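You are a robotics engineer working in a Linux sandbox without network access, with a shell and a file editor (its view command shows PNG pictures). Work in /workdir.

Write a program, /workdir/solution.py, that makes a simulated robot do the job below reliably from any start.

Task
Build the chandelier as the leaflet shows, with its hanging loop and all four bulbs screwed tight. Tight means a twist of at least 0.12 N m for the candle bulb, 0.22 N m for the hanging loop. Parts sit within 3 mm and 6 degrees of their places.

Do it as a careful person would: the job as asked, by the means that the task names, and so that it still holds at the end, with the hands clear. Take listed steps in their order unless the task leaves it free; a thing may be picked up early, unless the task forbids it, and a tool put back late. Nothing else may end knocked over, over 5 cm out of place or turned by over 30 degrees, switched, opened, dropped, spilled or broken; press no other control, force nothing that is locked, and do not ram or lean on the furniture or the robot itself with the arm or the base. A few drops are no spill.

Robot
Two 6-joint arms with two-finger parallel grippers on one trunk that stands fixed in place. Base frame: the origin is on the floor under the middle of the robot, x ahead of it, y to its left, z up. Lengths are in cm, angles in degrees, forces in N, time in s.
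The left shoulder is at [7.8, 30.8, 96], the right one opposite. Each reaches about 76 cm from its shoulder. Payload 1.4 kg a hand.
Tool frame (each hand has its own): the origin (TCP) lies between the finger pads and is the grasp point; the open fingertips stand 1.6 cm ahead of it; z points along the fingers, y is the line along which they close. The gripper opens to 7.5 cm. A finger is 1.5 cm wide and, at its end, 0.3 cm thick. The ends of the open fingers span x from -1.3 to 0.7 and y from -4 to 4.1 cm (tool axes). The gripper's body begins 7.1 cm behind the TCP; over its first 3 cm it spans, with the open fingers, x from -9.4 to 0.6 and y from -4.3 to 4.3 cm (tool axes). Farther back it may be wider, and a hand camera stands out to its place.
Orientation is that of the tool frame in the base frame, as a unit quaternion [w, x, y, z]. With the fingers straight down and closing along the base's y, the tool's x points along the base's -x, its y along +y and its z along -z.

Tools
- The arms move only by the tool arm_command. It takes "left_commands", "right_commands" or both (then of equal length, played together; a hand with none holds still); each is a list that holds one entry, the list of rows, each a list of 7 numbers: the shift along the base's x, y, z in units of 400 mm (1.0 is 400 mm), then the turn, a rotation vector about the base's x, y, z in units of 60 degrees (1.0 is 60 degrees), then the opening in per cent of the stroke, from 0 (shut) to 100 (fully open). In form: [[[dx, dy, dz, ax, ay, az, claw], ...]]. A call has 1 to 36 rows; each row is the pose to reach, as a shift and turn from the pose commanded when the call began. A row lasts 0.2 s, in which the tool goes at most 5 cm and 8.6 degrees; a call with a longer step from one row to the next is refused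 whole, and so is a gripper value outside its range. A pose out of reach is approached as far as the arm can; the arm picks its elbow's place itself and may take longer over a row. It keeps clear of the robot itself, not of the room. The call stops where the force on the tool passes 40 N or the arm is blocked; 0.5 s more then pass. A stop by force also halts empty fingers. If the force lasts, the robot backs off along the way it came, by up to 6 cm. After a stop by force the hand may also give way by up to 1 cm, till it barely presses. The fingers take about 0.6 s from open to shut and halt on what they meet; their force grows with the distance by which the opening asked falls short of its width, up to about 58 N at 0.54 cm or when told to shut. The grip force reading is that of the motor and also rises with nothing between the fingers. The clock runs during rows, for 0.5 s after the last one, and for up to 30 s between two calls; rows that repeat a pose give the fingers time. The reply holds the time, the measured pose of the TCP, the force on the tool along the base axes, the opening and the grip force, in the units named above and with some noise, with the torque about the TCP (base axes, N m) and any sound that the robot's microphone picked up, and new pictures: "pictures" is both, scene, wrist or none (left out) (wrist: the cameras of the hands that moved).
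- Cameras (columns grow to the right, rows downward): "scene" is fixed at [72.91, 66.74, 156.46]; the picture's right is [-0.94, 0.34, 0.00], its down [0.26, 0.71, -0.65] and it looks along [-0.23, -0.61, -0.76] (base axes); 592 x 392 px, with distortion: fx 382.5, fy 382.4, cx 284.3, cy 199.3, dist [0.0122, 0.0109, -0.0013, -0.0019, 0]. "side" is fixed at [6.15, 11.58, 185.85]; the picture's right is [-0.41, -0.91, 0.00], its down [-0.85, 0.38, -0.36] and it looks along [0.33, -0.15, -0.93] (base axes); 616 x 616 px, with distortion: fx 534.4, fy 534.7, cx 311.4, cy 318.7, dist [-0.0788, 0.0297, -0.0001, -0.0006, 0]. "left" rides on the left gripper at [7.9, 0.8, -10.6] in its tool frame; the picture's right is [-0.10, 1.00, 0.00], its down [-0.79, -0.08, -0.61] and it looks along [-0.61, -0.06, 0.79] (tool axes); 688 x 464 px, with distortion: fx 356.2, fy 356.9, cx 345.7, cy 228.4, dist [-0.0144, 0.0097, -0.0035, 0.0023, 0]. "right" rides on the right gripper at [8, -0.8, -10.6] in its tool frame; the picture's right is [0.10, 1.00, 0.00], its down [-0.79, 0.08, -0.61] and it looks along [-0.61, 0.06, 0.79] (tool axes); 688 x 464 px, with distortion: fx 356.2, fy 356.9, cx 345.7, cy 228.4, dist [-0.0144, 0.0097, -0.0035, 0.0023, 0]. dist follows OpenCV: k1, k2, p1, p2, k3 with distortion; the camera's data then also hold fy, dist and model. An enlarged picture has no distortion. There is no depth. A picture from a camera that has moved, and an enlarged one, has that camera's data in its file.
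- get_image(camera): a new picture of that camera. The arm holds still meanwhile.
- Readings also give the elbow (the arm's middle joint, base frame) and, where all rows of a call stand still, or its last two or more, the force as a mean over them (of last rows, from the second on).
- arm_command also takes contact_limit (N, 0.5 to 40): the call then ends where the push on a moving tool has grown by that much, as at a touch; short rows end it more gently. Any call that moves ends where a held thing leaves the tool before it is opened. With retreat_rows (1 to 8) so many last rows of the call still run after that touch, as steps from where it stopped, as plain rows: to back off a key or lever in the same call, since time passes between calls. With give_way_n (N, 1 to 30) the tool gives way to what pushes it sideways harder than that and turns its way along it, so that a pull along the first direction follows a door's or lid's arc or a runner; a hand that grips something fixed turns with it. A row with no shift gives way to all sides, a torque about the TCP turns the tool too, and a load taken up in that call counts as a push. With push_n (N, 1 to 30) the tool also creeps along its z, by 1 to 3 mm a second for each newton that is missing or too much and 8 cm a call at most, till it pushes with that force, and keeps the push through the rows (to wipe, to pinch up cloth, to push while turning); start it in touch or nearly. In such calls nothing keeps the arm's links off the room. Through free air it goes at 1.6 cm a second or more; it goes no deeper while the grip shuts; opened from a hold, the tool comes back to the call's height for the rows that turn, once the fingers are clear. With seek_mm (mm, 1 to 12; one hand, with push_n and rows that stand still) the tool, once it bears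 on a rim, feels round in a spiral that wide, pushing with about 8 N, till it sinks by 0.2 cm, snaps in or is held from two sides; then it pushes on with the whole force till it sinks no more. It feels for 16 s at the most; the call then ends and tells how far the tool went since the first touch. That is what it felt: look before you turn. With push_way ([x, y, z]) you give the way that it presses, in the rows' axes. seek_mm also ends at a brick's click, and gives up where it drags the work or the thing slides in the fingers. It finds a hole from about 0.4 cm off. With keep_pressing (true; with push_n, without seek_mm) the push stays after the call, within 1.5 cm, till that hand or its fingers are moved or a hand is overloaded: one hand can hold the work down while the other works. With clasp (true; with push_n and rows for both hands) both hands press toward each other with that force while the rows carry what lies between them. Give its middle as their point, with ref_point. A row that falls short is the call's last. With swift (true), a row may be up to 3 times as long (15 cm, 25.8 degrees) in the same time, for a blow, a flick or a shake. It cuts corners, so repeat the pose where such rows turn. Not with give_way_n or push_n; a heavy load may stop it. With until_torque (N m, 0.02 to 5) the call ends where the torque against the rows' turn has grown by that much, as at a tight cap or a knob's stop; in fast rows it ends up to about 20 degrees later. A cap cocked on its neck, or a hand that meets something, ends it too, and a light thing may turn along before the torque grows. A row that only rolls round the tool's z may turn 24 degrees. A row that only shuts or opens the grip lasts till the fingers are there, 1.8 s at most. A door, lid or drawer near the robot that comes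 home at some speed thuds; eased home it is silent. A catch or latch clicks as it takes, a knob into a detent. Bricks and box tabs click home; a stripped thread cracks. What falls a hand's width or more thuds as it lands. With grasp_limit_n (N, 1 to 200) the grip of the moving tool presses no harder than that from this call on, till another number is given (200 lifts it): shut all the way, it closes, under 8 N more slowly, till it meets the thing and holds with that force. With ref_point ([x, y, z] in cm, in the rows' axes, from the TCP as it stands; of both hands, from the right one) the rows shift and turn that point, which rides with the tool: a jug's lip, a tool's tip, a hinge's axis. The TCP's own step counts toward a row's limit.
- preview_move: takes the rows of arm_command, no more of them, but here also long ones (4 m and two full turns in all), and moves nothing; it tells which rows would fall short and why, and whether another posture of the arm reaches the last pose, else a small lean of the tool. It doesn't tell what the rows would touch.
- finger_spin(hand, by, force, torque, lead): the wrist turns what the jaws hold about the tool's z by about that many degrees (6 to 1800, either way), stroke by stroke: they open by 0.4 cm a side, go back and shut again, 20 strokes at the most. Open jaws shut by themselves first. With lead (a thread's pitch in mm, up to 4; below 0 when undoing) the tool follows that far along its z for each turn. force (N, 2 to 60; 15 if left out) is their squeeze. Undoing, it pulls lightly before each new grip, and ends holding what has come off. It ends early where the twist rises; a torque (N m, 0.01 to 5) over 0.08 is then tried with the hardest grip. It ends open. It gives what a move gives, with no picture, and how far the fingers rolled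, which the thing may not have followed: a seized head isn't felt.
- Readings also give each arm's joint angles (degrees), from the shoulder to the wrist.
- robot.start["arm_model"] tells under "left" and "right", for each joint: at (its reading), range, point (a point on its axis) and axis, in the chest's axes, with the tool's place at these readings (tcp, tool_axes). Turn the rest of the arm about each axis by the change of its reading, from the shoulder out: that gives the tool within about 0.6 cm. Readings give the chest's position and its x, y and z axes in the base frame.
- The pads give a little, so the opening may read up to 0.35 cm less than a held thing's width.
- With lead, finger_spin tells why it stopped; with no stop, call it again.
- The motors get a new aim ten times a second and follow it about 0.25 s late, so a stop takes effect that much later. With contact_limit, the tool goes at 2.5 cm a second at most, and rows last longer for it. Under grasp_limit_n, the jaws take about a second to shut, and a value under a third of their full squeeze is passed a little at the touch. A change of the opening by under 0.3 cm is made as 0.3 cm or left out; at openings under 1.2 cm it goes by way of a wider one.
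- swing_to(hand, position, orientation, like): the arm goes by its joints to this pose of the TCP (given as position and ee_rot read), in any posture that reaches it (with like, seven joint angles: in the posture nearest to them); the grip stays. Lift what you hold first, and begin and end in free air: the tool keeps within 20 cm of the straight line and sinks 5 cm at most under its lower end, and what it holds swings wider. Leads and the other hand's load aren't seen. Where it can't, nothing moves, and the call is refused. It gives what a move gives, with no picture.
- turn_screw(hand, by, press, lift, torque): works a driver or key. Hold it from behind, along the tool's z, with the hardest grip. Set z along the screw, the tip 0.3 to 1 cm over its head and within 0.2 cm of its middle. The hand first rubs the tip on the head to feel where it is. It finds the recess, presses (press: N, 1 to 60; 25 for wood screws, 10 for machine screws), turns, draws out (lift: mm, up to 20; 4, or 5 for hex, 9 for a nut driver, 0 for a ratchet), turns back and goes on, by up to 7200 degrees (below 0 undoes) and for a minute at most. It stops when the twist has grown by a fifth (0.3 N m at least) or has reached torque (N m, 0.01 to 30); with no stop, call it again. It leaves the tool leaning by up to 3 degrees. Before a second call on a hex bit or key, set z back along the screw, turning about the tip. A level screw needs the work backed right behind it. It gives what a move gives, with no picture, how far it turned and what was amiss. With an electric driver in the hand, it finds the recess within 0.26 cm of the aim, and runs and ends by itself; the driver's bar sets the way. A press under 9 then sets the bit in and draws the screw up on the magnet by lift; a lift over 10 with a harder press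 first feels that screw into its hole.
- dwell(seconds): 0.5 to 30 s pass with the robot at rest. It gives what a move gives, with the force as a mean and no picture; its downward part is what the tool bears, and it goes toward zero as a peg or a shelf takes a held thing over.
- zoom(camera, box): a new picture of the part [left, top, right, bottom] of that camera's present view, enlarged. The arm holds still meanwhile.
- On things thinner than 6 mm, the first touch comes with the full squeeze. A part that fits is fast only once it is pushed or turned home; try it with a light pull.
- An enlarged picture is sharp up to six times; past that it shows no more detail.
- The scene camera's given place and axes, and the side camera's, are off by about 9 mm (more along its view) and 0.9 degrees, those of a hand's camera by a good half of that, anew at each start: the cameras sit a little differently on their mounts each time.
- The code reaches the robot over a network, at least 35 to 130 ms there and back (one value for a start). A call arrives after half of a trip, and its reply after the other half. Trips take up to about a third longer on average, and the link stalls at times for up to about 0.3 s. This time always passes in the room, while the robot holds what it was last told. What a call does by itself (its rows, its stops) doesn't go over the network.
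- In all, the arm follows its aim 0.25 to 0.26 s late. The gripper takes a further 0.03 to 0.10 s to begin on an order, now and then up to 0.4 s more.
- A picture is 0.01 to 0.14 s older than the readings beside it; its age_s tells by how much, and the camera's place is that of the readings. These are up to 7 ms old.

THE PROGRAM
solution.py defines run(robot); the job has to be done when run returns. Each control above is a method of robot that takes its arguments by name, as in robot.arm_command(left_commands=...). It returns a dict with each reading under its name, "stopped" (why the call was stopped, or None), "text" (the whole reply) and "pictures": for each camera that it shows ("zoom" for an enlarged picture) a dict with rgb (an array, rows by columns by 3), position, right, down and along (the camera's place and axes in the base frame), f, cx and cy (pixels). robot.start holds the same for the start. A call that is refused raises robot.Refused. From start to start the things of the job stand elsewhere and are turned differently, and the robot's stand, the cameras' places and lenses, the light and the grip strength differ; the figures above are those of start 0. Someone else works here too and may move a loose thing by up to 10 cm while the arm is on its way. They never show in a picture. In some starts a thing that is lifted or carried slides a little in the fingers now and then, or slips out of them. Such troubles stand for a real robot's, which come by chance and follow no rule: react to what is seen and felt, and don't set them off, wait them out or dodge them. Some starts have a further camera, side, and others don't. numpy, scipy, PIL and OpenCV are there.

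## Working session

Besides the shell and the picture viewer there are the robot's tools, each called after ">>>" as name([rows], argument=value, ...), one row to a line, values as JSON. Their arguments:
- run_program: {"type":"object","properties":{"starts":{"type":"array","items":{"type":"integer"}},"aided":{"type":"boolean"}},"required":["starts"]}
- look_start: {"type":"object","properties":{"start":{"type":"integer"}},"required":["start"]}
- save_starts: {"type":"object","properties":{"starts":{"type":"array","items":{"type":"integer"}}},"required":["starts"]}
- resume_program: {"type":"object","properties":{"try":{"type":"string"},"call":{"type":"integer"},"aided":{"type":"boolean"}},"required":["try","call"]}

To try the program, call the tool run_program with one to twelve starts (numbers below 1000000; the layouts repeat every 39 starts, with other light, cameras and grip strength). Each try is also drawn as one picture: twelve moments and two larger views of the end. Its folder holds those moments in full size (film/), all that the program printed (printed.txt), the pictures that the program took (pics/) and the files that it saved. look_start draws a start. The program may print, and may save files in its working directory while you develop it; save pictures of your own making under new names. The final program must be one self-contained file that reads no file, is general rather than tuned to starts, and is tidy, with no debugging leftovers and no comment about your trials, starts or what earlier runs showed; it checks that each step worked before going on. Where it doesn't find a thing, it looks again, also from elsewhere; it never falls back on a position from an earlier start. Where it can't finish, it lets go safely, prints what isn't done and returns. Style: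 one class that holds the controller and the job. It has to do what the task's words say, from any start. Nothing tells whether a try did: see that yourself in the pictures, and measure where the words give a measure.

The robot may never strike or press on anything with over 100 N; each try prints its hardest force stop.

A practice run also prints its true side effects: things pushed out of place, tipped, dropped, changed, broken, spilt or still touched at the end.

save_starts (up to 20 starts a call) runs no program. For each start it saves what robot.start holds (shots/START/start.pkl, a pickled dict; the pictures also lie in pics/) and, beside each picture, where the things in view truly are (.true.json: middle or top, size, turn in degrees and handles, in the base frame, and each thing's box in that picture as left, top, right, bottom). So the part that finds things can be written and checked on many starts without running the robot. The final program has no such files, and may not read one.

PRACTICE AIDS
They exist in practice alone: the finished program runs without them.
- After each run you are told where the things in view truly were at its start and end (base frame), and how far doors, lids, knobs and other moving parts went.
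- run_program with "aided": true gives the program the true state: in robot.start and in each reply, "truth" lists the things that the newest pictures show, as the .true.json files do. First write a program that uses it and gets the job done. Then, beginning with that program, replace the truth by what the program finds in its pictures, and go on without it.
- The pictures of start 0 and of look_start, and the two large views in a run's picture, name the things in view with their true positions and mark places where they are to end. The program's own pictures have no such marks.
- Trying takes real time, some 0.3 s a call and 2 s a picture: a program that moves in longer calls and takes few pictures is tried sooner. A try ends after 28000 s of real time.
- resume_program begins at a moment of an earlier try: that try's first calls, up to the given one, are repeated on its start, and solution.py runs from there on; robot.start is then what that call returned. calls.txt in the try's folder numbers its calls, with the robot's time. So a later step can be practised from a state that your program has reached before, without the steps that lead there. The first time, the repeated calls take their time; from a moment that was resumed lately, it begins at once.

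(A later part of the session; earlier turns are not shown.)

```bash
cd /workdir; cat src/c_see.py src/d_arm.py src/e_parts.py
```

```text
# ---------------------------------------------------------------- pictures

CHANNELS = np.array([[0.33, 0.45, 0.22], [0.9, -0.9, 0.0], [0.4, 0.4, -0.8]], np.float32)
COARSE = (0.5, 0.4, 0.3, 0.2, 0.15)
FINE = (0.25, 0.2, 0.15, 0.1, 0.1, 0.06, 0.06, 0.04, 0.04)


def view_of(picture):
    """A picture as an ideal pinhole view."""
    rgb = picture["rgb"]
    f, cx, cy = picture["f"], picture["cx"], picture["cy"]
    if picture.get("dist") is not None:
        lens = np.array([[f, 0, cx], [0, picture.get("fy", f), cy], [0, 0, 1]])
        ideal = np.array([[f, 0, cx], [0, f, cy], [0, 0, 1]])
        maps = cv2.initUndistortRectifyMap(lens, np.array(picture["dist"], float), None, ideal,
                                           rgb.shape[1::-1], cv2.CV_32FC1)
        rgb = cv2.remap(rgb, *maps, cv2.INTER_CUBIC, borderMode=cv2.BORDER_REPLICATE)
    u, _, v = np.linalg.svd(np.array([picture["right"], picture["down"], picture["along"]], float).T)
    return Record(rgb=rgb, f=f, centre=np.array([cx, cy]), size=np.array(rgb.shape[1::-1]),
                  frame=pose(picture["position"], u @ v), blockers=[], maps={})


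def project(view, points):
    """Pixels and depths of points."""
    local = carry(inverse(view.frame), points)
    depth = np.maximum(local[..., 2], 0.5)
    return view.centre + view.f * local[..., :2] / depth[..., None], local[..., 2]


def in_sight(view, points, own=None, border=4):
    """Which points lie in the picture and behind none of the view's blockers."""
    pixels, depth = project(view, points)
    seen = (depth > 2) & (pixels > border).all(1) & (pixels < view.size - 1 - border).all(1)
    eye = view.frame[:3, 3]
    rays = unit(points - eye)
    for blocker in view.blockers:
        if blocker is not own:
            middle = carry(blocker.frame, blocker.shape.middle) - eye
            near = seen & (middle @ middle - (rays @ middle) ** 2 < blocker.shape.radius ** 2)
            if near.any():
                back = inverse(blocker.frame)
                seen[near] = ~hides(blocker.shape, carry(back, points[near]), carry(back, eye))
    return seen


def outline(view, shape, frame, own=None):
    """The visible edge samples of a shape at a pose: their places in the shape, pixels and normals."""
    points, normals, valid = contour(shape, carry(inverse(frame), view.frame[:3, 3]))
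    whole = valid.sum()
    valid[valid] = in_sight(view, carry(frame, points[valid]), own)
    pixels, depth = project(view, carry(frame, points[valid]))
    across = unit((normals[valid] @ frame[:3, :3].T @ view.frame[:3, :3])[:, :2])
    return Record(points=points[valid], pixels=pixels, across=across, share=len(pixels) / max(whole, 1),
                  scale=view.f / depth.mean() if len(depth) else 1.0)


def sample(image, pixels, border=cv2.BORDER_REPLICATE):
    pixels = np.asarray(pixels, np.float32)
    return cv2.remap(image, pixels, None, cv2.INTER_LINEAR, borderMode=border)


def tones(view, sigma=0.5):
    """The picture in lightness and two colour differences, blurred by about sigma pixels."""
    level = int(round(np.log2(max(sigma, 0.5))))
    if level not in view.maps:
        blurred = cv2.GaussianBlur(view.rgb.astype(np.float32), (0, 0), np.hypot(0.8, 2.0 ** level * (level >= 0)))
        view.maps[level] = cv2.transform(blurred, CHANNELS)
    return view.maps[level]


def snap(view, drawn, reach):
    """For each drawn sample, the offset to the likeliest edge within reach (pixels) and its weight (0 to 1)."""
    stride = max(0.5, reach / 10)
    count = int(np.ceil(reach / stride)) + 2
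    offsets = np.arange(-count, count + 1) * stride
    image = tones(view, stride * 0.9)
    pixels = drawn.pixels[:, None] + offsets[None, :, None] * drawn.across[:, None]
    along = (drawn.across @ [[0, 1], [-1, 0]])[:, None] * max(1.5, stride * 1.5)
    profile = (sample(image, pixels) + sample(image, pixels + along) + sample(image, pixels - along)) / 3
    slope = np.linalg.norm(profile[:, 2:] - profile[:, :-2], axis=2) / (2 * stride)
    clear = slope * max(1.0, stride) / (profile[:, 1:-1, 0] + 40) / 0.02
    clear = clear ** 2 / (1 + clear ** 2)
    middle = slope[:, 1:-1]
    peaks = (middle >= slope[:, 2:]) & (middle > slope[:, :-2])
    nearness = np.exp(-0.5 * (offsets[2:-2] / (0.6 * reach)) ** 2)
    best = (peaks * np.sqrt(middle) * clear[:, 1:-1] * nearness).argmax(1)
    rows = np.arange(len(best))
    before, at, after = slope[rows, best], slope[rows, best + 1], slope[rows, best + 2]
    fraction = np.clip(0.5 * (before - after) / np.minimum(before - 2 * at + after, -1e-6), -0.5, 0.5)
    offset = offsets[best + 2] + fraction * stride
    return offset, clear[rows, best + 1] * peaks[rows, best] / (1 + (offset / (0.4 * reach)) ** 2) ** 2


def edge_field(view, shrink):
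    """For each pixel of the shrunken picture: how clear an edge it has, and its direction as a doubled angle."""
    key = ("edges", shrink)
    if key not in view.maps:
        image = tones(view)
        if shrink > 1:
            image = cv2.resize(image, None, fx=1 / shrink, fy=1 / shrink, interpolation=cv2.INTER_AREA)
        dx, dy = (cv2.Sobel(image, cv2.CV_32F, k, 1 - k) / 8 / (image[..., :1] + 40) for k in (1, 0))
        xx, xy, yy = (cv2.transform(product, np.ones((1, 3))) for product in (dx * dx, dx * dy, dy * dy))
        clear = 1 / (xx + yy + 0.025 ** 2)
        view.maps[key] = np.dstack([(xx + yy) * clear, (xx - yy) * clear, 2 * xy * clear, np.ones_like(xx)])
    return view.maps[key]


def match(field, shrink, pixels, across):
    """How well edges with these normals agree with an edge field at the pixels, and whether they are in sight."""
    clear, cosine, sine, seen = cv2.split(sample(field, (pixels + 0.5) / shrink - 0.5, cv2.BORDER_CONSTANT))
    x, y = across.astype(np.float32).T
    agree = 0.5 + 0.5 * (cosine * (x * x - y * y) + sine * (2 * x * y)) / (clear + 1e-6)
    agree *= agree
    return clear * (agree * agree - 0.27) / 0.73, seen


def support(view, drawn):
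    """How well the picture bears out an outline, from about 0 to 1."""
    if len(drawn.pixels) < 6:
        return 0.0
    shrink = max(1, int(drawn.scale / 16))
    return float(match(edge_field(view, shrink), shrink, drawn.pixels[None], drawn.across)[0].mean())


def slide(view, drawn, reach, shrink):
    """The shift in pixels that lays the drawn edges best on the picture's, and how well."""
    count = int(np.ceil(reach / shrink))
    shifts = np.mgrid[-count:count + 1, -count:count + 1].reshape(2, -1).T.astype(np.float32)
    some = np.linspace(0, len(drawn.pixels) - 1, min(len(drawn.pixels), 200)).astype(int)
    pixels = drawn.pixels[some].astype(np.float32) + shifts[:, None] * shrink
    score = match(edge_field(view, shrink), shrink, pixels, drawn.across[some])[0].mean(1)
    score *= 1 - 0.2 * (shifts ** 2).sum(1) / count ** 2
    return shifts[score.argmax()] * float(shrink), float(score.max())


def leverage(view, points, across, pivot):
    """How far the samples move along their normals (pixels) for a nudge about the pivot."""
    local = carry(inverse(view.frame), points)
    pull = np.c_[across, -(across * local[:, :2]).sum(1) / local[:, 2]] * (view.f / local[:, 2:])
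    pull = pull @ view.frame[:3, :3].T
    return np.c_[pull, np.radians(np.cross(points - pivot, pull))]


def fit(views, shape, frame, spread, reaches=FINE, own=None, pivot=None, play=0.0):
    """Nudge a shape about a pivot, within the spread of each coordinate, till its outline lies on the views' edges.

    With play (cm) it is first slid that far over the first view."""
    centre = pose(shape.middle if pivot is None else pivot)
    prior, start = np.diag(np.array(spread, float) ** -2), frame @ centre
    for stage, reach in enumerate((0.1,) * bool(play) + tuple(reaches)):
        sliding = play > 0 and stage == 0
        pivot = frame @ centre
        stiffness, pull = prior.copy(), -prior @ gap(pivot, start)
        for view in views[:1] if sliding else views:
            drawn = outline(view, shape, frame, own)
            if len(drawn.pixels) >= 6:
                pixels = max(1.5, reach * drawn.scale)
                lever = leverage(view, carry(frame, drawn.points), drawn.across, pivot[:3, 3])
                if sliding:
                    shift = slide(view, drawn, play * drawn.scale, max(1, int(drawn.scale / 10)))[0]
                    offset, weight, lever[:, 3:] = drawn.across @ shift, 1.0, 0.0
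                else:
                    offset, weight = snap(view, drawn, pixels)
                weighted = lever.T * weight * min(1, 12 / reach / len(lever)) / (0.8 * pixels) ** 2
                stiffness, pull = stiffness + weighted @ lever, pull + weighted @ offset
        frame = nudge(pivot, np.linalg.solve(stiffness, pull)) @ inverse(centre)
    return frame


def rating_of(views, shape, frame, own=None):
    """The support for a shape at a pose over the views, and how many whole outlines of it they show."""
    drawings = [outline(view, shape, frame, own) for view in views]
    shares = sum(drawn.share for drawn in drawings)
    return sum(support(view, drawn) * drawn.share for view, drawn in zip(views, drawings)) / max(shares, 1e-3), shares


def best_fit(views, shape, frames, spread, reaches=FINE, own=None, **how):
    """The best of the fits that begin at these poses, with its rating and the outlines in sight."""
    fits = [fit(views, shape, frame, spread, reaches, own, **how) for frame in frames]
    return max(((frame, *rating_of(views, shape, frame, own)) for frame in fits),
               key=lambda result: result[1] * min(result[2], 0.8) ** 0.3)


def aspect(shape, eye):
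    """A few samples of the shape's outline as seen from about this direction."""
    key = tuple(np.floor(unit(eye - shape.middle) * 6) + 0.5)
    if key not in shape.aspects:
        points, normals, valid = contour(shape, shape.middle + unit(key) * max(40, 2 * shape.radius))
        some = np.flatnonzero(valid)
        some = some[np.linspace(0, len(some) - 1, min(len(some), 48)).astype(int)]
        shape.aspects[key] = np.array([points[some], normals[some]], np.float32)
    return shape.aspects[key]


def evidence(view, field, shrink, shape, frame, shifts):
    """For each shift of a shape's pose: the support in an edge field and the share of its outline in sight."""
    points, normals = aspect(shape, carry(inverse(frame), view.frame[:3, 3]))
    seen = inverse(view.frame) @ frame
    local, moves = carry(seen, points).astype(np.float32), (shifts @ view.frame[:3, :3]).astype(np.float32)
    zoom = np.float32(view.f) / np.maximum(local[:, 2] + moves[:, 2:], 1)
    pixels = np.dstack([(local[:, k] + moves[:, k:k + 1]) * zoom + np.float32(view.centre[k]) for k in (0, 1)])
    value, sight = match(field, shrink, pixels, unit((normals @ seen[:3, :3].T)[:, :2]))
    return value.mean(1), sight.mean(1)


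def wood(view):
    """For each pixel of the picture shrunk by four, whether it has the warm colour of the table."""
    if "wood" not in view.maps:
        red, _, blue = cv2.split(cv2.resize(view.rgb, None, fx=0.25, fy=0.25, interpolation=cv2.INTER_AREA) + 1e-3)
        warmth = (red - blue) / red * (red > 45)
        warm = warmth[warmth > 0.25]
        view.maps["wood"] = (warmth > (np.median(warm) - 0.12 if len(warm) else 0.25)).astype(np.float32)
    return view.maps["wood"]


# ---------------------------------------------------------------- the arms

SIDE = {"left": 1, "right": -1}
OTHER = {"left": "right", "right": "left"}
LOWEST = np.array([-148.0, -88.0, 24.0, -88.0, 2.0, -118.0])
HIGHEST = np.array([173.0, 118.0, 175.0, 88.0, 178.0, 118.0])
UPPER_ARM, FOREARM, WRIST, HAND = 26.4, np.array([24.5, 0.0, 6.0]), 7.41, np.array([4.4, 0.0, 16.62])
STROKE = 7.5
# The joints' stiffness (N m a radian), and how far friction makes them trail (degrees, and degrees per N m of load).
STIFFNESS = np.array([80.0, 80.0, 80.0, 10.0, 10.0, 10.0])
LAG, LAG_BY_LOAD = np.array([0.18, 0.12, 0.23, 0.13, 0.34, 0.22]), np.array([0.0, 0.072, 0.04, 0.316, 0.0, 0.0])
# The errors of an arm: joint zeros (6), shift (3) and tilt (2) of its foot, sag of the pitch joints (3),
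# play of the first joint, shift (3) and turn (3) of the camera on its mount.
ERROR_MEAN = np.r_[np.zeros(11), 0.04, 0.1, 0.2, 0.135, np.zeros(6)]
ERROR_SPREAD = np.r_[0.5, 0.8, 1.2, 1.8, 1.4, 2.2, 0.8, 0.4, 0.5, 0.5, 1.2, 0.03, 0.1, 0.2, 0.02,
                     0.45, 0.45, 0.45, 0.35, 0.35, 0.35]


def about(axis, angles):
    """Rotation matrices about the x (0), y (1) or z (2) axis for an array of angles."""
    angles = np.radians(np.asarray(angles, float))
    result = np.zeros(angles.shape + (3, 3))
    i, j = (axis + 1) % 3, (axis + 2) % 3
    result[..., axis, axis] = 1
    result[..., i, i] = result[..., j, j] = np.cos(angles)
    result[..., j, i] = np.sin(angles)
    result[..., i, j] = -np.sin(angles)
    return result


def poses(places, axes):
    places, axes = np.asarray(places, float), np.asarray(axes, float)
    result = np.zeros(np.broadcast_shapes(places.shape[:-1], axes.shape[:-2]) + (4, 4))
    result[..., :3, :3], result[..., :3, 3], result[..., 3, 3] = axes, places, 1
    return result


def foot(hand):
    return np.array([6.0, 30.0 * SIDE[hand], 96.0])


def links(hand, joints):
    """The frames of upper arm, forearm, wrist and tool for joint angles (any leading dimensions)."""
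    q = np.moveaxis(np.asarray(joints, float), -1, 0)
    side = SIDE[hand]
    slew = about(2, -side * q[0])
    upper = slew @ about(1, q[1])
    fore = upper @ about(1, q[2] - 90)
    wrist = fore @ about(1, q[3] - 90)
    tool = wrist @ about(0, side * (q[4] - 90)) @ about(2, side * q[5]) @ DOWN
    shoulder = foot(hand) + 2.0 * slew[..., 0]
    elbow = shoulder + UPPER_ARM * upper[..., 2]
    pitch = elbow + fore @ FOREARM
    knuckle = pitch - WRIST * wrist[..., 2]
    return poses(shoulder, upper), poses(elbow, fore), poses(pitch, wrist), poses(knuckle + tool @ HAND, tool)


def joints_for(hand, tool):
    """Joint angles for tool poses; past the arm's reach the elbow's angle falls below its range."""
    side = SIDE[hand]
    knuckle = tool[..., :3, 3] - tool[..., :3, :3] @ HAND - foot(hand)
    slew = np.degrees(np.arctan2(knuckle[..., 1], knuckle[..., 0]))
    local = about(2, -slew) @ tool[..., :3, :3] @ DOWN
    pitch = np.arctan2(local[..., 0, 2], local[..., 2, 2])
    yaw = -np.arcsin(np.clip(local[..., 1, 2], -1, 1))
    roll = np.arctan2(local[..., 1, 0], local[..., 1, 1])
    out = np.hypot(knuckle[..., 0], knuckle[..., 1]) - 2.0 + WRIST * np.sin(pitch)
    up = knuckle[..., 2] + WRIST * np.cos(pitch)
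    span = np.hypot(out, up)
    cosine = (UPPER_ARM ** 2 + span ** 2 - FOREARM @ FOREARM) / (2 * UPPER_ARM * span)
    lean = np.arctan2(out, up) - np.arccos(np.clip(cosine, -1, 1))
    fore = np.arctan2(FOREARM[2], FOREARM[0]) - np.arctan2(up - UPPER_ARM * np.cos(lean), out - UPPER_ARM * np.sin(lean))
    angles = np.degrees([lean, fore - lean, pitch - fore, side * yaw, side * roll])
    return np.stack([-side * slew, angles[0], wrap(angles[1]) + 90, wrap(angles[2] + 90), angles[3] + 90, angles[4]], -1)


def joint_room(joints):
    return np.minimum(joints - LOWEST, HIGHEST - joints).min(-1)


def weight_torques(hand, joints):
    """The torques (N m) with which the arm's own weight loads its joints."""
    upper, fore, wrist, tool = links(hand, joints)
    places = [frame[..., :3, 3] for frame in (upper, fore, wrist)] + [tool[..., :3, 3] - tool[..., :3, :3] @ (HAND - 3 * Z)]
    out = [(place * about(2, -SIDE[hand] * joints[..., 0])[..., 0]).sum(-1) * 0.098 for place in places]
    masses = [(1.4, (out[0] + out[1]) / 2), (0.9, (out[1] + out[2]) / 2), (0.4, out[2]), (0.9, out[3])]
    torques = np.zeros(np.shape(joints))
    for k, first in enumerate((0, 1, 3)):
        torques[..., k + 1] = sum(mass * (place - out[k]) for mass, place in masses[first:])
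    return torques


def joint_errors(hand, joints, errors, play):
    """How far the joints truly stand from their readings."""
    return errors[:6] + np.r_[0, errors[11:14], 0, 0] * weight_torques(hand, joints) - np.eye(6)[0] * errors[14] * play


def joint_commands(hand, path, sides, loads):
    """What to command so that the soft joints follow a path from these sides under loads.

    A load is a point in the tool frame and the force (N, for each row or for all) that the tool exerts there."""
    changes = (links(hand, path[:, None] + np.eye(6))[3] - links(hand, path)[3][:, None])[..., :3, :]
    torques = sum(np.degrees((changes @ np.r_[point, 1] * force[..., None, :]).sum(-1)) / 100 for point, force in loads)
    lag = LAG + LAG_BY_LOAD * np.abs(weight_torques(hand, path) - torques)
    return np.clip(path + np.degrees(torques / STIFFNESS) + sides * lag, LOWEST - 1, HIGHEST + 1)


def foot_error(hand, errors):
    return nudge(pose(foot(hand)), np.r_[errors[6:11], 0]) @ pose(-foot(hand))


def true_tool(hand, joints, errors, play=0.0):
    """Where the tool truly is at these joint readings."""
    return foot_error(hand, errors) @ links(hand, joints + joint_errors(hand, joints, errors, play))[3]


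def readings_for(hand, tool, errors, play=0.0):
    """The joint readings at which the tool truly has these poses."""
    joints = joints_for(hand, inverse(foot_error(hand, errors)) @ tool)
    return joints - joint_errors(hand, joints - errors[:6], errors, play)


def aim(yaw, tilt=0.0, lean=0.0):
    """Tool axes: fingers down, tilted forward along the heading yaw, and leant about that heading."""
    return about(2, yaw) @ about(0, lean) @ about(1, -np.asarray(tilt)) @ DOWN


# ---------------------------------------------------------------- the kit

TABLE = 74.0
ON_TABLE = (1.0, 1.0, 0.01, 0.02, 0.02, 10.0)
IN_HAND = (0.3, 0.1, 0.3, 1.5, 6.0, 2.0)
HUB_TOP, STEM_TOP, SLOT_AT = 3.56, 18.4, 3.0
TUBE_AT, TUBE_TOP, TENON_FOOT = 9.6, 12.2, 1.5
RACK_TOP, RACK_PITCH, BLOCK_TOP, BLOCK_HOLE_AT = 0.6, 5.2, 1.9, 3.2
PIN, PITCH = 1.39, 0.26
RACK_PLACES = [pose([0, (k - 1.5) * RACK_PITCH, RACK_TOP]) for k in range(4)]
BLOCK_HOLES = [pose(turn(Z * 90 * k) @ (X + Y) * BLOCK_HOLE_AT) for k in range(4)]


def lying(along, height, dip, roll=0.0):
    """The rest of a part on its side: the point along its axis lies at this height and the axis dips toward x."""
    return pose(height * Z, turn(Y * (90 + dip)) @ turn(Z * roll)) @ pose(-along * Z)


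def upturned(height):
    return pose(height * Z, turn(X * 180))


def kind(name, count, shape, rests, period=0, grips=(), squeeze=40, weight=0.0, tip=(0, 0, 0), peg=False, fallen=(),
         tone=(0.0, 9.0), yaws=None):
    """A sort of thing. It looks the same when turned about its z by the period, or by any angle if that is 0.

    It is found in one of its rests, or in a fallen one after a mishap. A grip is the point on an upright axis
    where the pads meet it, how far ahead of the TCP that lies, and its width there. Squeeze and weight are in N.
    The tip is the middle of the face that meets its seat first: the end of a peg, or else the mouth of a bore.
    The tone bounds its lightness as a share of the table's, and the yaws how it may be turned.
    """
    return Record(name=name, count=count, shape=shape, rests=rests, period=period, grips=grips, squeeze=squeeze,
                  weight=weight, tip=np.array(tip, float), peg=peg, fallen=list(fallen), tone=tone, yaws=yaws, grasps=None)


def hub_shape():
    corners = [(SLOT_AT + 1.03 * a, 0.63 * b, HUB_TOP) for a, b in ((-1, -1), (1, -1), (1, 1), (-1, 1))]
    slot = [line(corners[k - 1], corners[k], Z, 8 if k % 2 else 5) for k in range(4)]
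    return union(lathe([(0, 0), (5.17, 0), (5.17, HUB_TOP), (0, HUB_TOP)], [1, 2]),
                 lathe([(0, HUB_TOP), (0.49, HUB_TOP), (0.49, STEM_TOP - 1.2), (0.49, STEM_TOP - 0.6), (0.49, STEM_TOP),
                        (0, STEM_TOP)], []), marks(ring(0.49, STEM_TOP, 20)),
                 *[marks(*slot, frame=pose(axes=turn(Z * 90 * k))) for k in range(4)])


def arm_shape():
    tube = pose(TUBE_AT * X)
    profile = [(0, 0), (0.88, 0), (0.88, 5.17), (1.35, 5.17), (1.35, 5.57), (0.88, 5.57), (0.88, TUBE_TOP),
               (0.62, TUBE_TOP), (0.62, 10.9), (0, 10.9)]
    return union(lathe(profile, [1, 3, 4, 5, 6, 7], tube), marks(ring(0.88, 10.6), frame=tube),
                 box((-0.95, -0.575, 3.65), (TUBE_AT, 0.575, 4.75)), box((-1.0, -0.57, TENON_FOOT), (1.0, 0.57, 3.65)))


def loop_shape():
    angles = np.radians(np.arange(15, 360, 30))
    return union(lathe([(0.55, 0), (1.36, 0), (1.36, 2.0), (0, 2.0), (0, 1.3), (0.55, 1.3)], [0, 1, 2]),
                 lathe(np.c_[1.68 + 0.37 * np.cos(angles), 0.37 * np.sin(angles)], [], pose(3.58 * Z, turn(X * 90))))


def block_shape():
    hole = ring(0.67, BLOCK_TOP)
    hole[:, 6:9] = Z
    return union(box((-5.5, -5.5, 0), (5.5, 5.5, BLOCK_TOP)), *[marks(hole, frame=place) for place in BLOCK_HOLES])


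def rack_shape():
    pockets = [hull(list(itertools.product((-1.8, 1.8), (y - 1.4, y + 1.4), (0, 3.0))))
               for y in (np.arange(4) - 1.5) * RACK_PITCH]
    return union(box((-2.5, -10.3, 0), (10.8, 10.3, RACK_TOP)), *pockets)


def round_shape(profile, creases):
    return union(lathe(profile, creases))


STANDING = [np.eye(4)]
HUB = kind("hub", 1, hub_shape(), STANDING, 90, [((0, 0, z), 0.0, 0.98) for z in (13.5, 16.0, 9.0)], 200)
ARM = kind("arm", 4, arm_shape(), [pose(RACK_TOP * Z - 5 * X)], 360,
           [((TUBE_AT, 0, 10.2), 0.0, 1.76), ((TUBE_AT, 0, 11.0), 0.3, 1.76)], 200, 1.3, TENON_FOOT * Z, True,
           [lying(5.4, 1.1, 0.0, roll) for roll in (90, -90)])
COVER = kind("hub cover", 1,
             round_shape([(0.57, 0), (4.39, 0), (4.39, 0.39), (1.6, 1.3), (1.6, 3.0), (0.57, 3.0)], [1, 2, 3, 4, 5]),
             STANDING, 0, [((0, 0, 2.4), 0.7, 3.2)], weight=1.0)
COLUMN = kind("oak column", 1,
              round_shape([(0.57, 0), (1.21, 0), (1.74, 1.46), (2.0, 2.92), (1.61, 5.36), (1.2, 7.8), (0.57, 7.8)],
                          [0, 1, 5, 6]),
              STANDING, 0, [((0, 0, 2.92), 0.2, 4.0)], weight=0.4, fallen=[lying(2.92, 2.0, 9.0)])
COLLAR = kind("brass collar", 1, round_shape([(0.57, 0), (1.8, 0), (1.8, 1.09), (0.9, 1.6), (0.57, 1.6)], [0, 1, 2, 4]),
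              STANDING, 0, [((0, 0, 0.9), 0.9, 3.6), ((0, 0, 1.1), 1.0, 3.6)], weight=0.4)
LOOP = kind("hanging loop", 1, loop_shape(), [lying(2.5, 1.11, 15.7, 90.0)], 180, [((0, 0, 0.85), 0.5, 2.72)],
            weight=0.4, fallen=STANDING, tone=(0.0, 0.58))
CUP = kind("candle cup", 4,
           round_shape([(0.97, 0), (2.32, 0), (2.65, 0.75), (2.65, 1.7), (2.34, 1.7), (2.34, 1.2), (0.97, 1.2)],
                       [0, 1, 3, 4, 5, 6]),
           STANDING, 0, [((0, 0, 1.3), 0.7, 5.3)], weight=0.4)
SLEEVE = kind("candle sleeve", 4, round_shape([(0.97, 0), (1.25, 0), (1.25, 5.2), (0.97, 5.2)], [0, 1, 2, 3]),
              STANDING, 0, [((0, 0, 3.0), 0.0, 2.5)], 20, 0.1, fallen=[lying(2.6, 1.25, 0.0)])
BULB = kind("candle bulb", 4,
            round_shape([(0, 0), (0.5, 0), (0.5, PIN), (0.9, PIN), (1.455, 2.78), (1.67, 4.0), (1.62, 5.2), (1.31, 6.5),
                         (0.77, 8.0), (0.15, 9.1), (0, 9.1)], [1, 2, 3]),
            [lying(4.5, 1.64, 2.6)], 0, [((0, 0, 4.4), 0.4, 3.34), ((0, 0, 4.4), 0.9, 3.34)], 25, 0.25, peg=True,
            tone=(0.7, 9.0))
BLOCK = kind("bulb block", 1, block_shape(), STANDING, 90)
RACK = kind("rack", 1, rack_shape(), STANDING, 360)
FULL_RACK = kind("rack of arms", 1, union(RACK.shape, *[moved(ARM.shape, place) for place in RACK_PLACES]),
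                 [pose(-5 * X)], 360)
LEAFLET = kind("leaflet", 1, union(box((0, -21.1, 0), (0.3, 21.1, 31.4), 1.5)), [pose(0.2 * Z, turn(Y * 30))], 360,
               yaws=(-16, 16))
AT_START = (HUB, FULL_RACK, COVER, COLUMN, COLLAR, LOOP, CUP, SLEEVE, BULB, BLOCK)


def seat(sort, base, frame, mouth, drops=(), twist=0.0):
    """A part's place in the frame of its base, which is the hub or the part on another seat.

    The part first meets the base when it is higher by the mouth. It is let go at one of the drops above its place,
    or, with a twist (N m) to reach, where its thread begins."""
    return Record(kind=sort, base=base, frame=frame, mouth=mouth, drops=drops or (mouth - 0.5,), twist=twist,
                  part=None, tries=0, done=False)


def leaflet_steps():
    """The seats in the leaflet's order, step by step."""
    def on_stem(sort, height, *more):
        return [seat(sort, None, pose(height * Z), STEM_TOP - height, *more)]

    def on_tubes(sort, height, *more):
        return [seat(sort, arm, pose([TUBE_AT, 0, height]), TUBE_TOP - height, *more) for arm in arms]

    arms = [seat(ARM, None, pose(axes=turn(Z * 90 * k)) @ pose(SLOT_AT * X), HUB_TOP - TENON_FOOT, (0.0,)) for k in range(4)]
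    return [arms, on_stem(COVER, 4.75, (0.8, 2.6, 4.4)), on_stem(COLUMN, 7.75, (0.5, 2.2)), on_stem(COLLAR, 15.55, (0.4,)),
            on_stem(LOOP, 17.15, (), 0.22), on_tubes(CUP, 5.57, (0.5, 1.8)), on_tubes(SLEEVE, 6.77, (0.5, 1.8)),
            on_tubes(BULB, TUBE_TOP - 1.36, (), 0.12)]


def thing(sort, frame, holder=None):
    """A thing of a kind: loose, standing in a holder, or on a seat of the chandelier."""
    return Record(kind=sort, shape=sort.shape, frame=frame, holder=holder, seat=None, rating=0.0, sightings=0.0)


def middle_of(item):
    return carry(item.frame, item.shape.middle)


def overlap(one, other):
    """How deep two things lie in each other; below zero, about how far they are apart."""
    apart = length(middle_of(one) - middle_of(other)) - one.shape.radius - other.shape.radius
    if apart > FIELD_REACH or one.holder is other or other.holder is one:
        return -FIELD_REACH
    return -min(distance_to(b.shape, carry(inverse(b.frame) @ a.frame, np.vstack([a.shape.skin, a.shape.middle]))).min()
                for a, b in ((one, other), (other, one)))


def is_upright(frame):
    return abs(frame[2, 2]) > 0.95


def is_round(sort, frame):
    """Whether turning the thing about the vertical changes nothing."""
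    return not sort.period and is_upright(frame)


# ---------------------------------------------------------------- the hands

MOUNT = {"left": pose([7.952, 0.755, -10.654], turn([-28.4, -31.38, 91.76])),
         "right": pose([7.961, -0.774, -10.623], turn([-30.57, -27.7, 81.11]))}


def hand_shape(opening):
    """What the hand hides from its own camera."""
    finger = np.array([(-0.8, 0, 1.7), (0.9, 0, 1.7), (0.9, 0.7, 1.7), (-0.8, 0.7, 1.7), (0.9, 0, -7), (0.9, 3.3, -7),
                       (-9.5, 0, -5.3), (-9.5, 3, -5.3), (0.9, 1.2, -1.3)]) + (opening / 2 - 0.15) * Y
    return union(hull(finger), hull(finger * (1, -1, 1)), hull(list(itertools.product((-9.6, 0.8), (-7, 7), (-6.3, -12)))))
```

```bash
cd /workdir; cat src/f_map.py src/g_room.py
```

```text
# ---------------------------------------------------------------- finding things

SLACK = np.array([0.05, 0.05, 0.05, 0.08, 0.08, 0.08])
TILE = 16.0


def camera_pose(hand, joints, errors, play):
    return true_tool(hand, joints, errors, play) @ nudge(MOUNT[hand], errors[15:])


def camera_slopes(view, errors):
    """The camera's pose for a view by the arm's errors, and how it changes with each of them."""
    frame = camera_pose(view.hand, view.joints, errors, view.play)
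    changed = [camera_pose(view.hand, view.joints, errors + 1e-3 * step, view.play) for step in np.eye(len(errors))]
    turns = np.array(changed)[:, :3, :3] @ frame[:3, :3].T
    shifts = np.array(changed)[:, :3, 3] - frame[:3, 3]
    return frame, np.c_[shifts, np.degrees(turns[:, (2, 0, 1), (1, 2, 0)])].T / 1e-3


def block_view(view, things):
    """Tell a view what may hide things from it."""
    view.blockers = [Record(shape=hand_shape(view.opening), frame=view.frame @ inverse(view.mount))] + list(things)


def register(view, things, covariance):
    """Move a view's camera, as far as its covariance allows, till the known things lie on their edges."""
    block_view(view, things)
    drawings = [(item, outline(view, item.shape, item.frame, item)) for item in things]
    if sum(len(drawn.pixels) for _, drawn in drawings) < 30:
        return
    points = np.vstack([carry(item.frame, drawn.points) for item, drawn in drawings])
    drawn = Record(pixels=project(view, points)[0], across=np.vstack([drawn.across for _, drawn in drawings]))
    start, prior = view.frame, np.linalg.inv(covariance)

    def pull_toward(offset, weight):
        lever = -leverage(view, points, drawn.across, view.frame[:3, 3])
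        weighted = lever.T * weight
        step = np.linalg.solve(prior + weighted @ lever, weighted @ offset - prior @ gap(view.frame, start))
        view.frame = nudge(view.frame, step)
        drawn.pixels = project(view, points)[0]

    lever = leverage(view, points, drawn.across, start[:3, 3])
    reach = np.clip(4 * np.sqrt(((lever @ covariance) * lever).sum(1).mean()), 14, 90)
    shrink, centre, choices = 3 if reach > 30 else 2, drawn.pixels.mean(0), []
    for angle in np.arange(-int(reach / 18), int(reach / 18) + 1) * 1.6:
        spin = turn(Z * angle)[:2, :2]
        turned = Record(pixels=(drawn.pixels - centre) @ spin.T + centre, across=drawn.across @ spin.T)
        shift, score = slide(view, turned, reach, shrink)
        choices.append((score, turned.pixels + shift))
    target = max(choices, key=lambda choice: choice[0])[1]
    for _ in range(2):
        pull_toward(((target - drawn.pixels) * drawn.across).sum(1), 5 / len(points))
    for pixels in (9, 7, 6, 5, 4, 4, 3, 3, 2, 2):
        offset, weight = snap(view, drawn, pixels)
        pull_toward(offset, weight / pixels ** 2)


def trace(view, things, play=0):
    """Note in a view where it shows the edges of the things, and how well; each may be off by play pixels."""
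    block_view(view, things)
    view.traces = []
    for item in things:
        drawn = outline(view, item.shape, item.frame, item)
        if drawn.share > 0.15 and len(drawn.pixels) >= 12 and drawn.scale > 4.5:
            if play:
                drawn.pixels += slide(view, drawn, play, 1)[0]
            offset, weight = snap(view, drawn, 2.5)
            view.traces.append(Record(item=item, points=drawn.points, across=drawn.across, weight=weight,
                                      lines=(drawn.pixels * drawn.across).sum(1) + offset,
                                      support=support(view, drawn), share=drawn.share * min(1, drawn.scale / 9)))


def rate(views, things):
    """Rate each thing by the support that it has over the views."""
    for item in things:
        traces = [(t.support, t.share) for view in views for t in view.traces if t.item is item]
        supports, shares = np.reshape(traces, (-1, 2)).T
        item.sightings = shares.sum()
        item.rating = supports @ shares / (shares.sum() + 0.05)


def adjust(views, things, errors, rounds=3):
    """Bring the arms' errors, the views' cameras and the things' places into agreement with the traced edges.

    Returns the covariance of each arm's errors."""
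    count = len(ERROR_MEAN)
    arms = {hand: np.arange(count) + count * k for k, hand in enumerate(SIDE)}
    places = {id(item): 2 * count + 6 * len(views) + 3 * k + np.arange(3) for k, item in enumerate(things)}
    size = 2 * count + 6 * len(views) + 3 * len(things)
    for later in range(rounds):
        stiffness, pull = np.eye(size) * 1e-2, np.zeros(size)

        def add(index, lever, weight, miss):
            stiffness[np.ix_(index, index)] += (lever.T * weight) @ lever
            pull[index] += (lever.T * weight) @ miss

        for hand, index in arms.items():
            add(index, np.eye(count), ERROR_SPREAD ** -2, ERROR_MEAN - errors[hand])
        for k, view in enumerate(views):
            camera = 2 * count + 6 * k + np.arange(6)
            expected, slopes = camera_slopes(view, errors[view.hand])
            miss = gap(view.frame, expected)
            doubt = 1 + np.mean((miss / SLACK) ** 2) / 4 * (later > 0)
            add(np.r_[arms[view.hand], camera], np.c_[slopes, -np.eye(6)], SLACK ** -2 / doubt, miss)
            for t in view.traces:
                if id(t.item) in places and t.support > 0.15:
                    points = carry(t.item.frame, t.points)
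                    miss = t.lines - (project(view, points)[0] * t.across).sum(1)
                    own = leverage(view, points, t.across, t.item.frame[:3, 3])[:, (0, 1, 5)]
                    own[:, 2] *= not is_round(t.item.kind, t.item.frame)
                    weight = t.weight * min(1, 40 / len(points)) / (1 + (miss / 1.5) ** 2)
                    lever = np.c_[-leverage(view, points, t.across, view.frame[:3, 3]), own]
                    add(np.r_[camera, places[id(t.item)]], lever, weight, miss)
        step = np.linalg.solve(stiffness, pull)
        for hand, index in arms.items():
            errors[hand] = errors[hand] + step[index]
        for k, view in enumerate(views):
            view.frame = nudge(view.frame, step[2 * count + 6 * k:][:6])
        for item in things:
            x, y, yaw = step[places[id(item)]]
            item.frame = nudge(item.frame, np.array([x, y, 0, 0, 0, yaw]))
    held = np.linalg.inv(stiffness[:size - 3 * len(things), :size - 3 * len(things)])
    return {hand: held[np.ix_(index, index)] for hand, index in arms.items()}


def open_field(view):
    """A view's edges at about five pixels a cm, without those on or next to its blockers."""
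    shrink = 2 if view.frame[2, 3] > TABLE + 26 else 3
    field = edge_field(view, shrink)
    v, u = np.mgrid[0:view.size[1]:6, 0:view.size[0]:6] + 2.5
    rays = np.c_[(np.c_[u.ravel(), v.ravel()] - view.centre) / view.f, np.ones(u.size)]
    free = in_sight(view, carry(view.frame, rays * 150), border=-6).reshape(u.shape).astype(np.float32)
    free = cv2.resize(cv2.erode(free, np.ones((3, 3))), None, fx=6 / shrink, fy=6 / shrink)
    return field * free[:field.shape[0], :field.shape[1], None], shrink


def wood_share(view, points):
    """The share of the points in a view's picture that lie on the table's colour."""
    pixels = project(view, points[in_sight(view, points)])[0]
    return sample(wood(view), pixels[None] / 4).mean() if len(pixels) > 3 else 0.0


def looks_right(view, item):
    """Whether a thing has the table around it and the lightness of its kind, or is too hidden to tell."""
    drawn = outline(view, item.shape, item.frame, item)
    if drawn.share < 0.4:
        return True
    around = ring(item.shape.radius + 2, 0, 24)[:, :3] + np.r_[middle_of(item)[:2], TABLE]
    light = tones(view)[..., 0]
    table = np.median(light[2::4, 2::4][wood(view)[:light.shape[0] // 4, :light.shape[1] // 4] > 0.5])
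    inside = np.median(sample(light, (drawn.pixels - 0.3 * drawn.scale * drawn.across)[None]))
    return wood_share(view, around) > 0.25 and item.kind.tone[0] < inside / table < item.kind.tone[1]


def guesses(views, things, wanted, centres, least):
    """Likely poses for the wanted (kind, rest) pairs in the tiles around the centres, where no known thing is."""
    fields = [open_field(view) for view in views]
    busy = [cv2.GaussianBlur(field[..., 0], (0, 0), 6) for field, _ in fields]
    grid = np.c_[np.mgrid[-TILE / 2:TILE / 2:0.5, -TILE / 2:TILE / 2:0.5].reshape(2, -1).T, np.zeros(int(2 * TILE) ** 2)]
    found = []
    for centre in centres:
        centre = np.r_[centre[:2], TABLE]
        useful, worth = [], np.zeros(len(grid), bool)
        for view, (field, shrink), edges in zip(views, fields, busy):
            ray = centre - view.frame[:3, 3]
            pixels = project(view, centre + grid + 1.5 * Z)[0][None]
            lively = sample(edges, pixels / shrink, cv2.BORDER_CONSTANT)[0] > 0.06
            on_wood = sample(wood(view), pixels / 4, cv2.BORDER_CONSTANT).mean()
            if length(ray) < 66 and -ray[2] > 0.5 * length(ray) and lively.any() and on_wood > 0.1:
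                useful.append((on_wood / length(ray), view, field, shrink))
                worth |= lively
        useful = sorted(useful, key=lambda entry: -entry[0])[:4]
        worth &= (clearances((centre + grid + Z)[:, None], np.zeros(1), things) > 0.9).all(1)
        for sort, rest in wanted if worth.any() else ():
            span = sort.yaws or (0, sort.period if is_upright(rest) else 360)
            yaws = [0] if is_round(sort, rest) else np.arange(*span, min(15, 45 / sort.shape.radius))
            frames = [pose(centre, turn(Z * yaw)) @ rest for yaw in yaws]
            scores = []
            for frame in frames:
                value, sight = sum(np.array(evidence(*entry[1:], sort.shape, frame, grid[worth])) for entry in useful)
                scores.append(value / (sight + 0.3) * (sight > 0.45))
            scores, shifts = np.array(scores), grid[worth]
            for _ in range(3):
                turned, shifted = np.unravel_index(scores.argmax(), scores.shape)
                if scores[turned, shifted] > least:
                    found.append(thing(sort, pose(shifts[shifted]) @ frames[turned]))
                    found[-1].rating = scores[turned, shifted]
                    scores[:, np.linalg.norm(shifts - shifts[shifted], axis=1) < 2.5] = 0
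    return found


def views_of(views, item, count=4):
    """The nearest views that show a thing."""
    good = [view for view in views if in_sight(view, carry(item.frame, item.shape.skin[::3]), item).mean() > 0.3]
    return sorted(good, key=lambda view: length(view.frame[:3, 3] - middle_of(item)))[:count]


def polish(views, item, spread=ON_TABLE, play=0.0):
    """Fit a thing closely. It is also tried turned and, if it lies on its side, shifted and end for end."""
    frames = [item.frame]
    if item.kind is HUB and rating_of(views, item.shape, item.frame, item)[1] > 0.5:
        frames += [spun(item.frame, middle_of(item), angle) for angle in (-36, -24, -12, 12, 24, 36)]
    if not is_upright(item.frame) and item.kind.yaws is None:
        along = unit(item.frame[:3, 2] * (1, 1, 0))
        frames += [pose(along * shift) @ spun(item.frame, middle_of(item), angle)
                   for angle, shift in ((-12, 0), (12, 0), (0, -0.8), (0, 0.8), (180, -0.4), (180, 0.4))]
    item.frame, item.rating, item.sightings = best_fit(views, item.shape, frames, spread, COARSE + FINE[3:6], item, play=play)


def discover(views, things, wanted, centres, least):
    """Things of the wanted (kind, rest) pairs that the views show besides the known ones, the best first."""
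    for view in views:
        block_view(view, things)
    rough = sorted(guesses(views, things, wanted, centres, 0.45 * least), key=lambda item: -item.rating)
    if any(sort is BULB for sort, _ in wanted):
        rough += [thing(BULB, raised(block.frame @ hole, BLOCK_TOP - PIN), block)
                  for block in things if block.kind is BLOCK for hole in BLOCK_HOLES]
    found = []
    for item in rough:
        good = views_of(views, item)
        if good and (item.holder or sum(other.kind is item.kind for other, _ in found) < item.kind.count + 2):
            item.frame, item.rating, item.sightings = best_fit(good, item.shape, [item.frame], ON_TABLE, COARSE)
            if item.rating * min(1, item.sightings / 0.8) > 0.75 * least:
                polish(good, item)
            if item.rating * min(1, item.sightings / 0.8) > least and looks_right(good[0], item):
                found.append((item, good))
    kept = []
    for item, good in sorted(found, key=lambda entry: -entry[0].rating * entry[0].shape.radius ** 0.2):
        for view in good:
            block_view(view, list(things) + kept)
        apart = all(overlap(item, other) < 0.35 for other in list(things) + kept)
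        if apart and rating_of(good, item.shape, item.frame)[1] > 0.65 * item.sightings:
            kept.append(item)
    return kept


def wood_votes(views, points):
    """For a grid of points: 1 where the views show wood, -1 where they show something else, 0 where unseen."""
    votes = np.zeros(points.shape[:2])
    for view in views:
        seen = in_sight(view, points.reshape(-1, 3)).reshape(votes.shape)
        votes += seen * (2 * sample(wood(view), project(view, points)[0] / 4 - 0.375) - 1)
    return np.clip(votes, -1, 1)


def table_bounds(views):
    """The near edge and the two ends of the table."""
    xs, ys = np.arange(8.0, 56.0), np.arange(-90.0, 90.0)
    votes = wood_votes(views, np.dstack([*np.meshgrid(xs, ys, indexing="ij"), np.full((len(xs), len(ys)), TABLE)])) - 0.05
    along = np.cumsum(votes[xs > 30].sum(0))
    right, left = along[ys < 0].argmin(), (ys < 0).sum() + along[ys >= 0].argmax()
    near = np.cumsum(votes[:, right:left].sum(1)).argmin()
    return Record(near=xs[near] + 0.5, right=ys[right] + 0.5, left=ys[left] + 0.5, top=TABLE)


def find_leaflet(views, things):
    """The leaflet, if it shows. Its edges give its plane, and the wood beside it gives its two ends."""
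    centres = [(x, y) for x in (58, 58 + TILE) for y in np.arange(-1.5, 2) * TILE]
    found = discover(views, things, [(LEAFLET, LEAFLET.rests[0])], centres, 0.2)[:1]
    for leaflet in found:
        for view in views:
            block_view(view, things)
        shifts = np.arange(-45, 45.1, 0.5)
        votes = wood_votes(views, carry(leaflet.frame, [[(0, y, z) for y in shifts] for z in (1, 2, 3)])).sum(0)
        leaflet.frame = leaflet.frame @ pose(Y * shifts[np.convolve(votes, np.ones(4 * 21 + 1), "same").argmin()])
        polish(views_of(views, leaflet), leaflet, play=0.8)
    return found
# ---------------------------------------------------------------- room to move

# Balls (x, y, z, radius) that fill the links. A finger's are in rows: z, radius, first x, last x, count.
FINGER_ROWS = ((1.3, 0.2, -0.45, 0.45, 2), (0.6, 0.27, -1.15, 0.45, 3), (-0.3, 0.35, -1.85, 0.35, 3),
               (-1.4, 0.45, -2.8, 0.25, 3), (-2.8, 0.75, -3.8, 0.0, 3), (-4.5, 1.1, -5.6, -0.4, 3), (-5.8, 1.35, -8.2, -0.7, 4))
BODY_BALLS = ([(x, y, -8.3, 1.5) for x in (-8, -5.7, -3.2, -0.9) for y in (-3, -1, 1, 3)]
              + [(-4.45, 0, -11.5, 3.1), (-4.45, 0, -15.5, 3.1), (-8.3, 0, -10.2, 1.6), (8.3, 0, -12, 2.5)]
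              + [(x, 0, -12.5, 0.9) for x in (1, 3, 5)])
LINK_BALLS = (np.array([(0, 0, UPPER_ARM, 5.0)]), np.array([(x, 0, 6, 4.8) for x in (0, 6, 12, 18)], float),
              np.array([(0, 0, 0, 4.6), (3, 0, -WRIST, 3.9), (7, 0, -WRIST, 3.9)]))
PARK = np.array([-45.0, -35.0, 115.0, 75.0, 90.0, 0.0])
YAWS, TILTS = np.arange(-180, 180, 15.0), np.arange(-150, 151, 7.5)


def hand_balls(opening):
    fingers = [(x, side * (opening / 2 + radius), z, radius) for z, radius, first, last, count in FINGER_ROWS
               for x in np.linspace(first, last, count) for side in (1, -1)]
    balls = np.array(fingers + BODY_BALLS)
    balls[:, 3] += 0.04 * np.maximum(-balls[:, 2], 0)
    return balls


def arm_balls(hand, joints, errors, tool_balls):
    """Centres and radii of the balls of an arm for each row of joint readings."""
    frames = foot_error(hand, errors) @ np.array(links(hand, joints + joint_errors(hand, joints, errors, 0.0)))
    balls = (*LINK_BALLS, tool_balls)
    centres = [some[:, :3] @ frame[:, :3, :3].transpose(0, 2, 1) + frame[:, None, :3, 3] for frame, some in zip(frames, balls)]
    return np.concatenate(centres, 1), np.vstack(balls)[:, 3]


def clearances(centres, radii, obstacles):
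    """For each row of balls, the room between them and each obstacle."""
    result = np.full((len(centres), len(obstacles)), FIELD_REACH)
    points = centres.reshape(-1, 3)
    squares, sizes = (points ** 2).sum(1), np.tile(radii, len(centres))
    for k, item in enumerate(obstacles):
        middle = middle_of(item)
        near = np.flatnonzero(squares - 2 * points @ middle + middle @ middle < (item.shape.radius + sizes + 4) ** 2)
        if len(near):
            room = np.full(len(points), FIELD_REACH)
            room[near] = distance_to(item.shape, carry(inverse(item.frame), points[near])) - sizes[near]
            result[:, k] = room.reshape(len(centres), -1).min(1)
    return result


def trunk_for(hand):
    """The robot as this hand has to avoid it: its plate, mast and the arms' feet, and the other arm at rest."""
    centres, radii = arm_balls(OTHER[hand], PARK[None], ERROR_MEAN, hand_balls(STROKE))
    blocks = [((-30, -44, 60), (15.5, 44, 90)), ((-8, -6, 90), (6, 6, 190)),
              ((centres[0] - radii[:, None]).min(0), (centres[0] + radii[:, None]).max(0))]
    blocks += [(foot(side) - (5.5, 5.5, 6), foot(side) + (5.5, 5.5, 5)) for side in SIDE]
    shape = union(*[hull(list(itertools.product(*zip(*block)))) for block in blocks])
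    return Record(shape=shape, frame=np.eye(4))


def grasps_of(sort):
    """The ways to hold a kind, by grip, tilt and yaw: the tool's pose in the thing's frame, and what each costs.

    Where the tip lies aside of the grip, the fingers should close along that line: so the camera sees the tip."""
    if sort.grasps is None:
        axes = aim(YAWS[None, :], TILTS[:, None])
        tools = np.array([poses(np.array(point) - ahead * axes[..., 2], axes) for point, ahead, _ in sort.grips])
        balls = hand_balls(sort.grips[0][2])
        balls[-len(BODY_BALLS):, 3] += 0.9
        centres = balls[:, :3] @ np.swapaxes(tools[..., :3, :3], -1, -2) + tools[..., None, :3, 3]
        room = (distance_to(sort.shape, centres.reshape(-1, 3)).reshape(centres.shape[:-1]) - balls[:, 3]).min(-1)
        costs = np.minimum((TILTS[:, None] / 45) ** 2, 4) + 0.2 * np.arange(len(tools))[:, None, None]
        costs = costs + 0.4 * sort.grips[0][0][0] * np.cos(np.radians(YAWS)) ** 2
        sort.grasps = Record(tools=tools, costs=np.where(room > -0.3, costs, np.inf), width=sort.grips[0][2])
    return sort.grasps


def hover_over(item):
    """How far the hand rises from a thing till its fingers are clear of it."""
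    top = carry(item.frame, item.shape.skin)[:, 2].max()
    return float(np.clip(top - carry(item.frame, item.kind.grips[0][0])[2] + 2.8, 4.5, 7.5))


def joint_steps(hand, start, end, stride):
    """Joint angles from start to end, so close that the tool goes a stride (cm) or twice as many degrees at most."""
    tools = links(hand, np.linspace(start, end, 9))[3]
    shift = np.linalg.norm(np.diff(tools[:, :3, 3], axis=0), axis=1).max()
    cosine = ((tools[1:, :3, :3] * tools[:-1, :3, :3]).sum((1, 2)).min() - 1) / 2
    count = 8 * max(shift, np.degrees(np.arccos(min(cosine, 1))) / 2) / stride
    return np.linspace(start, end, int(count) + 2)[1:]


def find_way(hand, start, goal, free, random):
    """Joint angles to pass between two postures, such that free() holds all along; None if there is no way."""
    def grow(tree, target):
        """Extend the tree's nearest branch toward a target. Returns whether it has got there."""
        branch = min(tree, key=lambda branch: length((branch[-1] - target) * (1, 1, 0.9, 0.5, 0.4, 0.3)))
        steps = joint_steps(hand, branch[-1], target, 0.9)
        count = np.r_[free(steps), False].argmin()
        if count == len(steps) or count > 2:
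            tree.append(branch + [target if count == len(steps) else steps[2 * count // 3]])
        return count == len(steps)

    trees = [[start]], [[goal]]
    if grow(trees[0], goal):
        return [goal]
    for attempt in range(500):
        tree, other = trees[attempt % 2], trees[1 - attempt % 2]
        near = tree[random.integers(len(tree))][-1]
        stray = random.normal((0, -0.7, -0.3, 0.3, 0, 0), (0.8, 1, 1.3, 1, 0.6, 1.0)) * random.choice((1.5, 4, 8, 14))
        known = len(tree)
        pull = max(0, random.uniform(-0.5, 0.4)) * (other[0][0] - near)
        grow(tree, np.clip(near + pull + stray, LOWEST + 2, HIGHEST - 2))
        if len(tree) > known and grow(other, tree[-1][-1]):
            way = trees[0][-1] + trees[1][-1][-2::-1]
            break
    else:
        return None
    for _ in range(8 * len(way)):
        first, last = np.sort(random.uniform(-0.3, len(way) - 0.7, 2).clip(0, len(way) - 1))
        ends = [np.array([np.interp(at, range(len(way)), angles) for angles in np.transpose(way)]) for at in (first, last)]
        if np.ceil(last) - np.floor(first) > 1 and free(joint_steps(hand, *ends, 0.9)).all():
            way = way[:int(np.ceil(first))] + ends + way[int(last) + 1:]
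    return way[1:]
```

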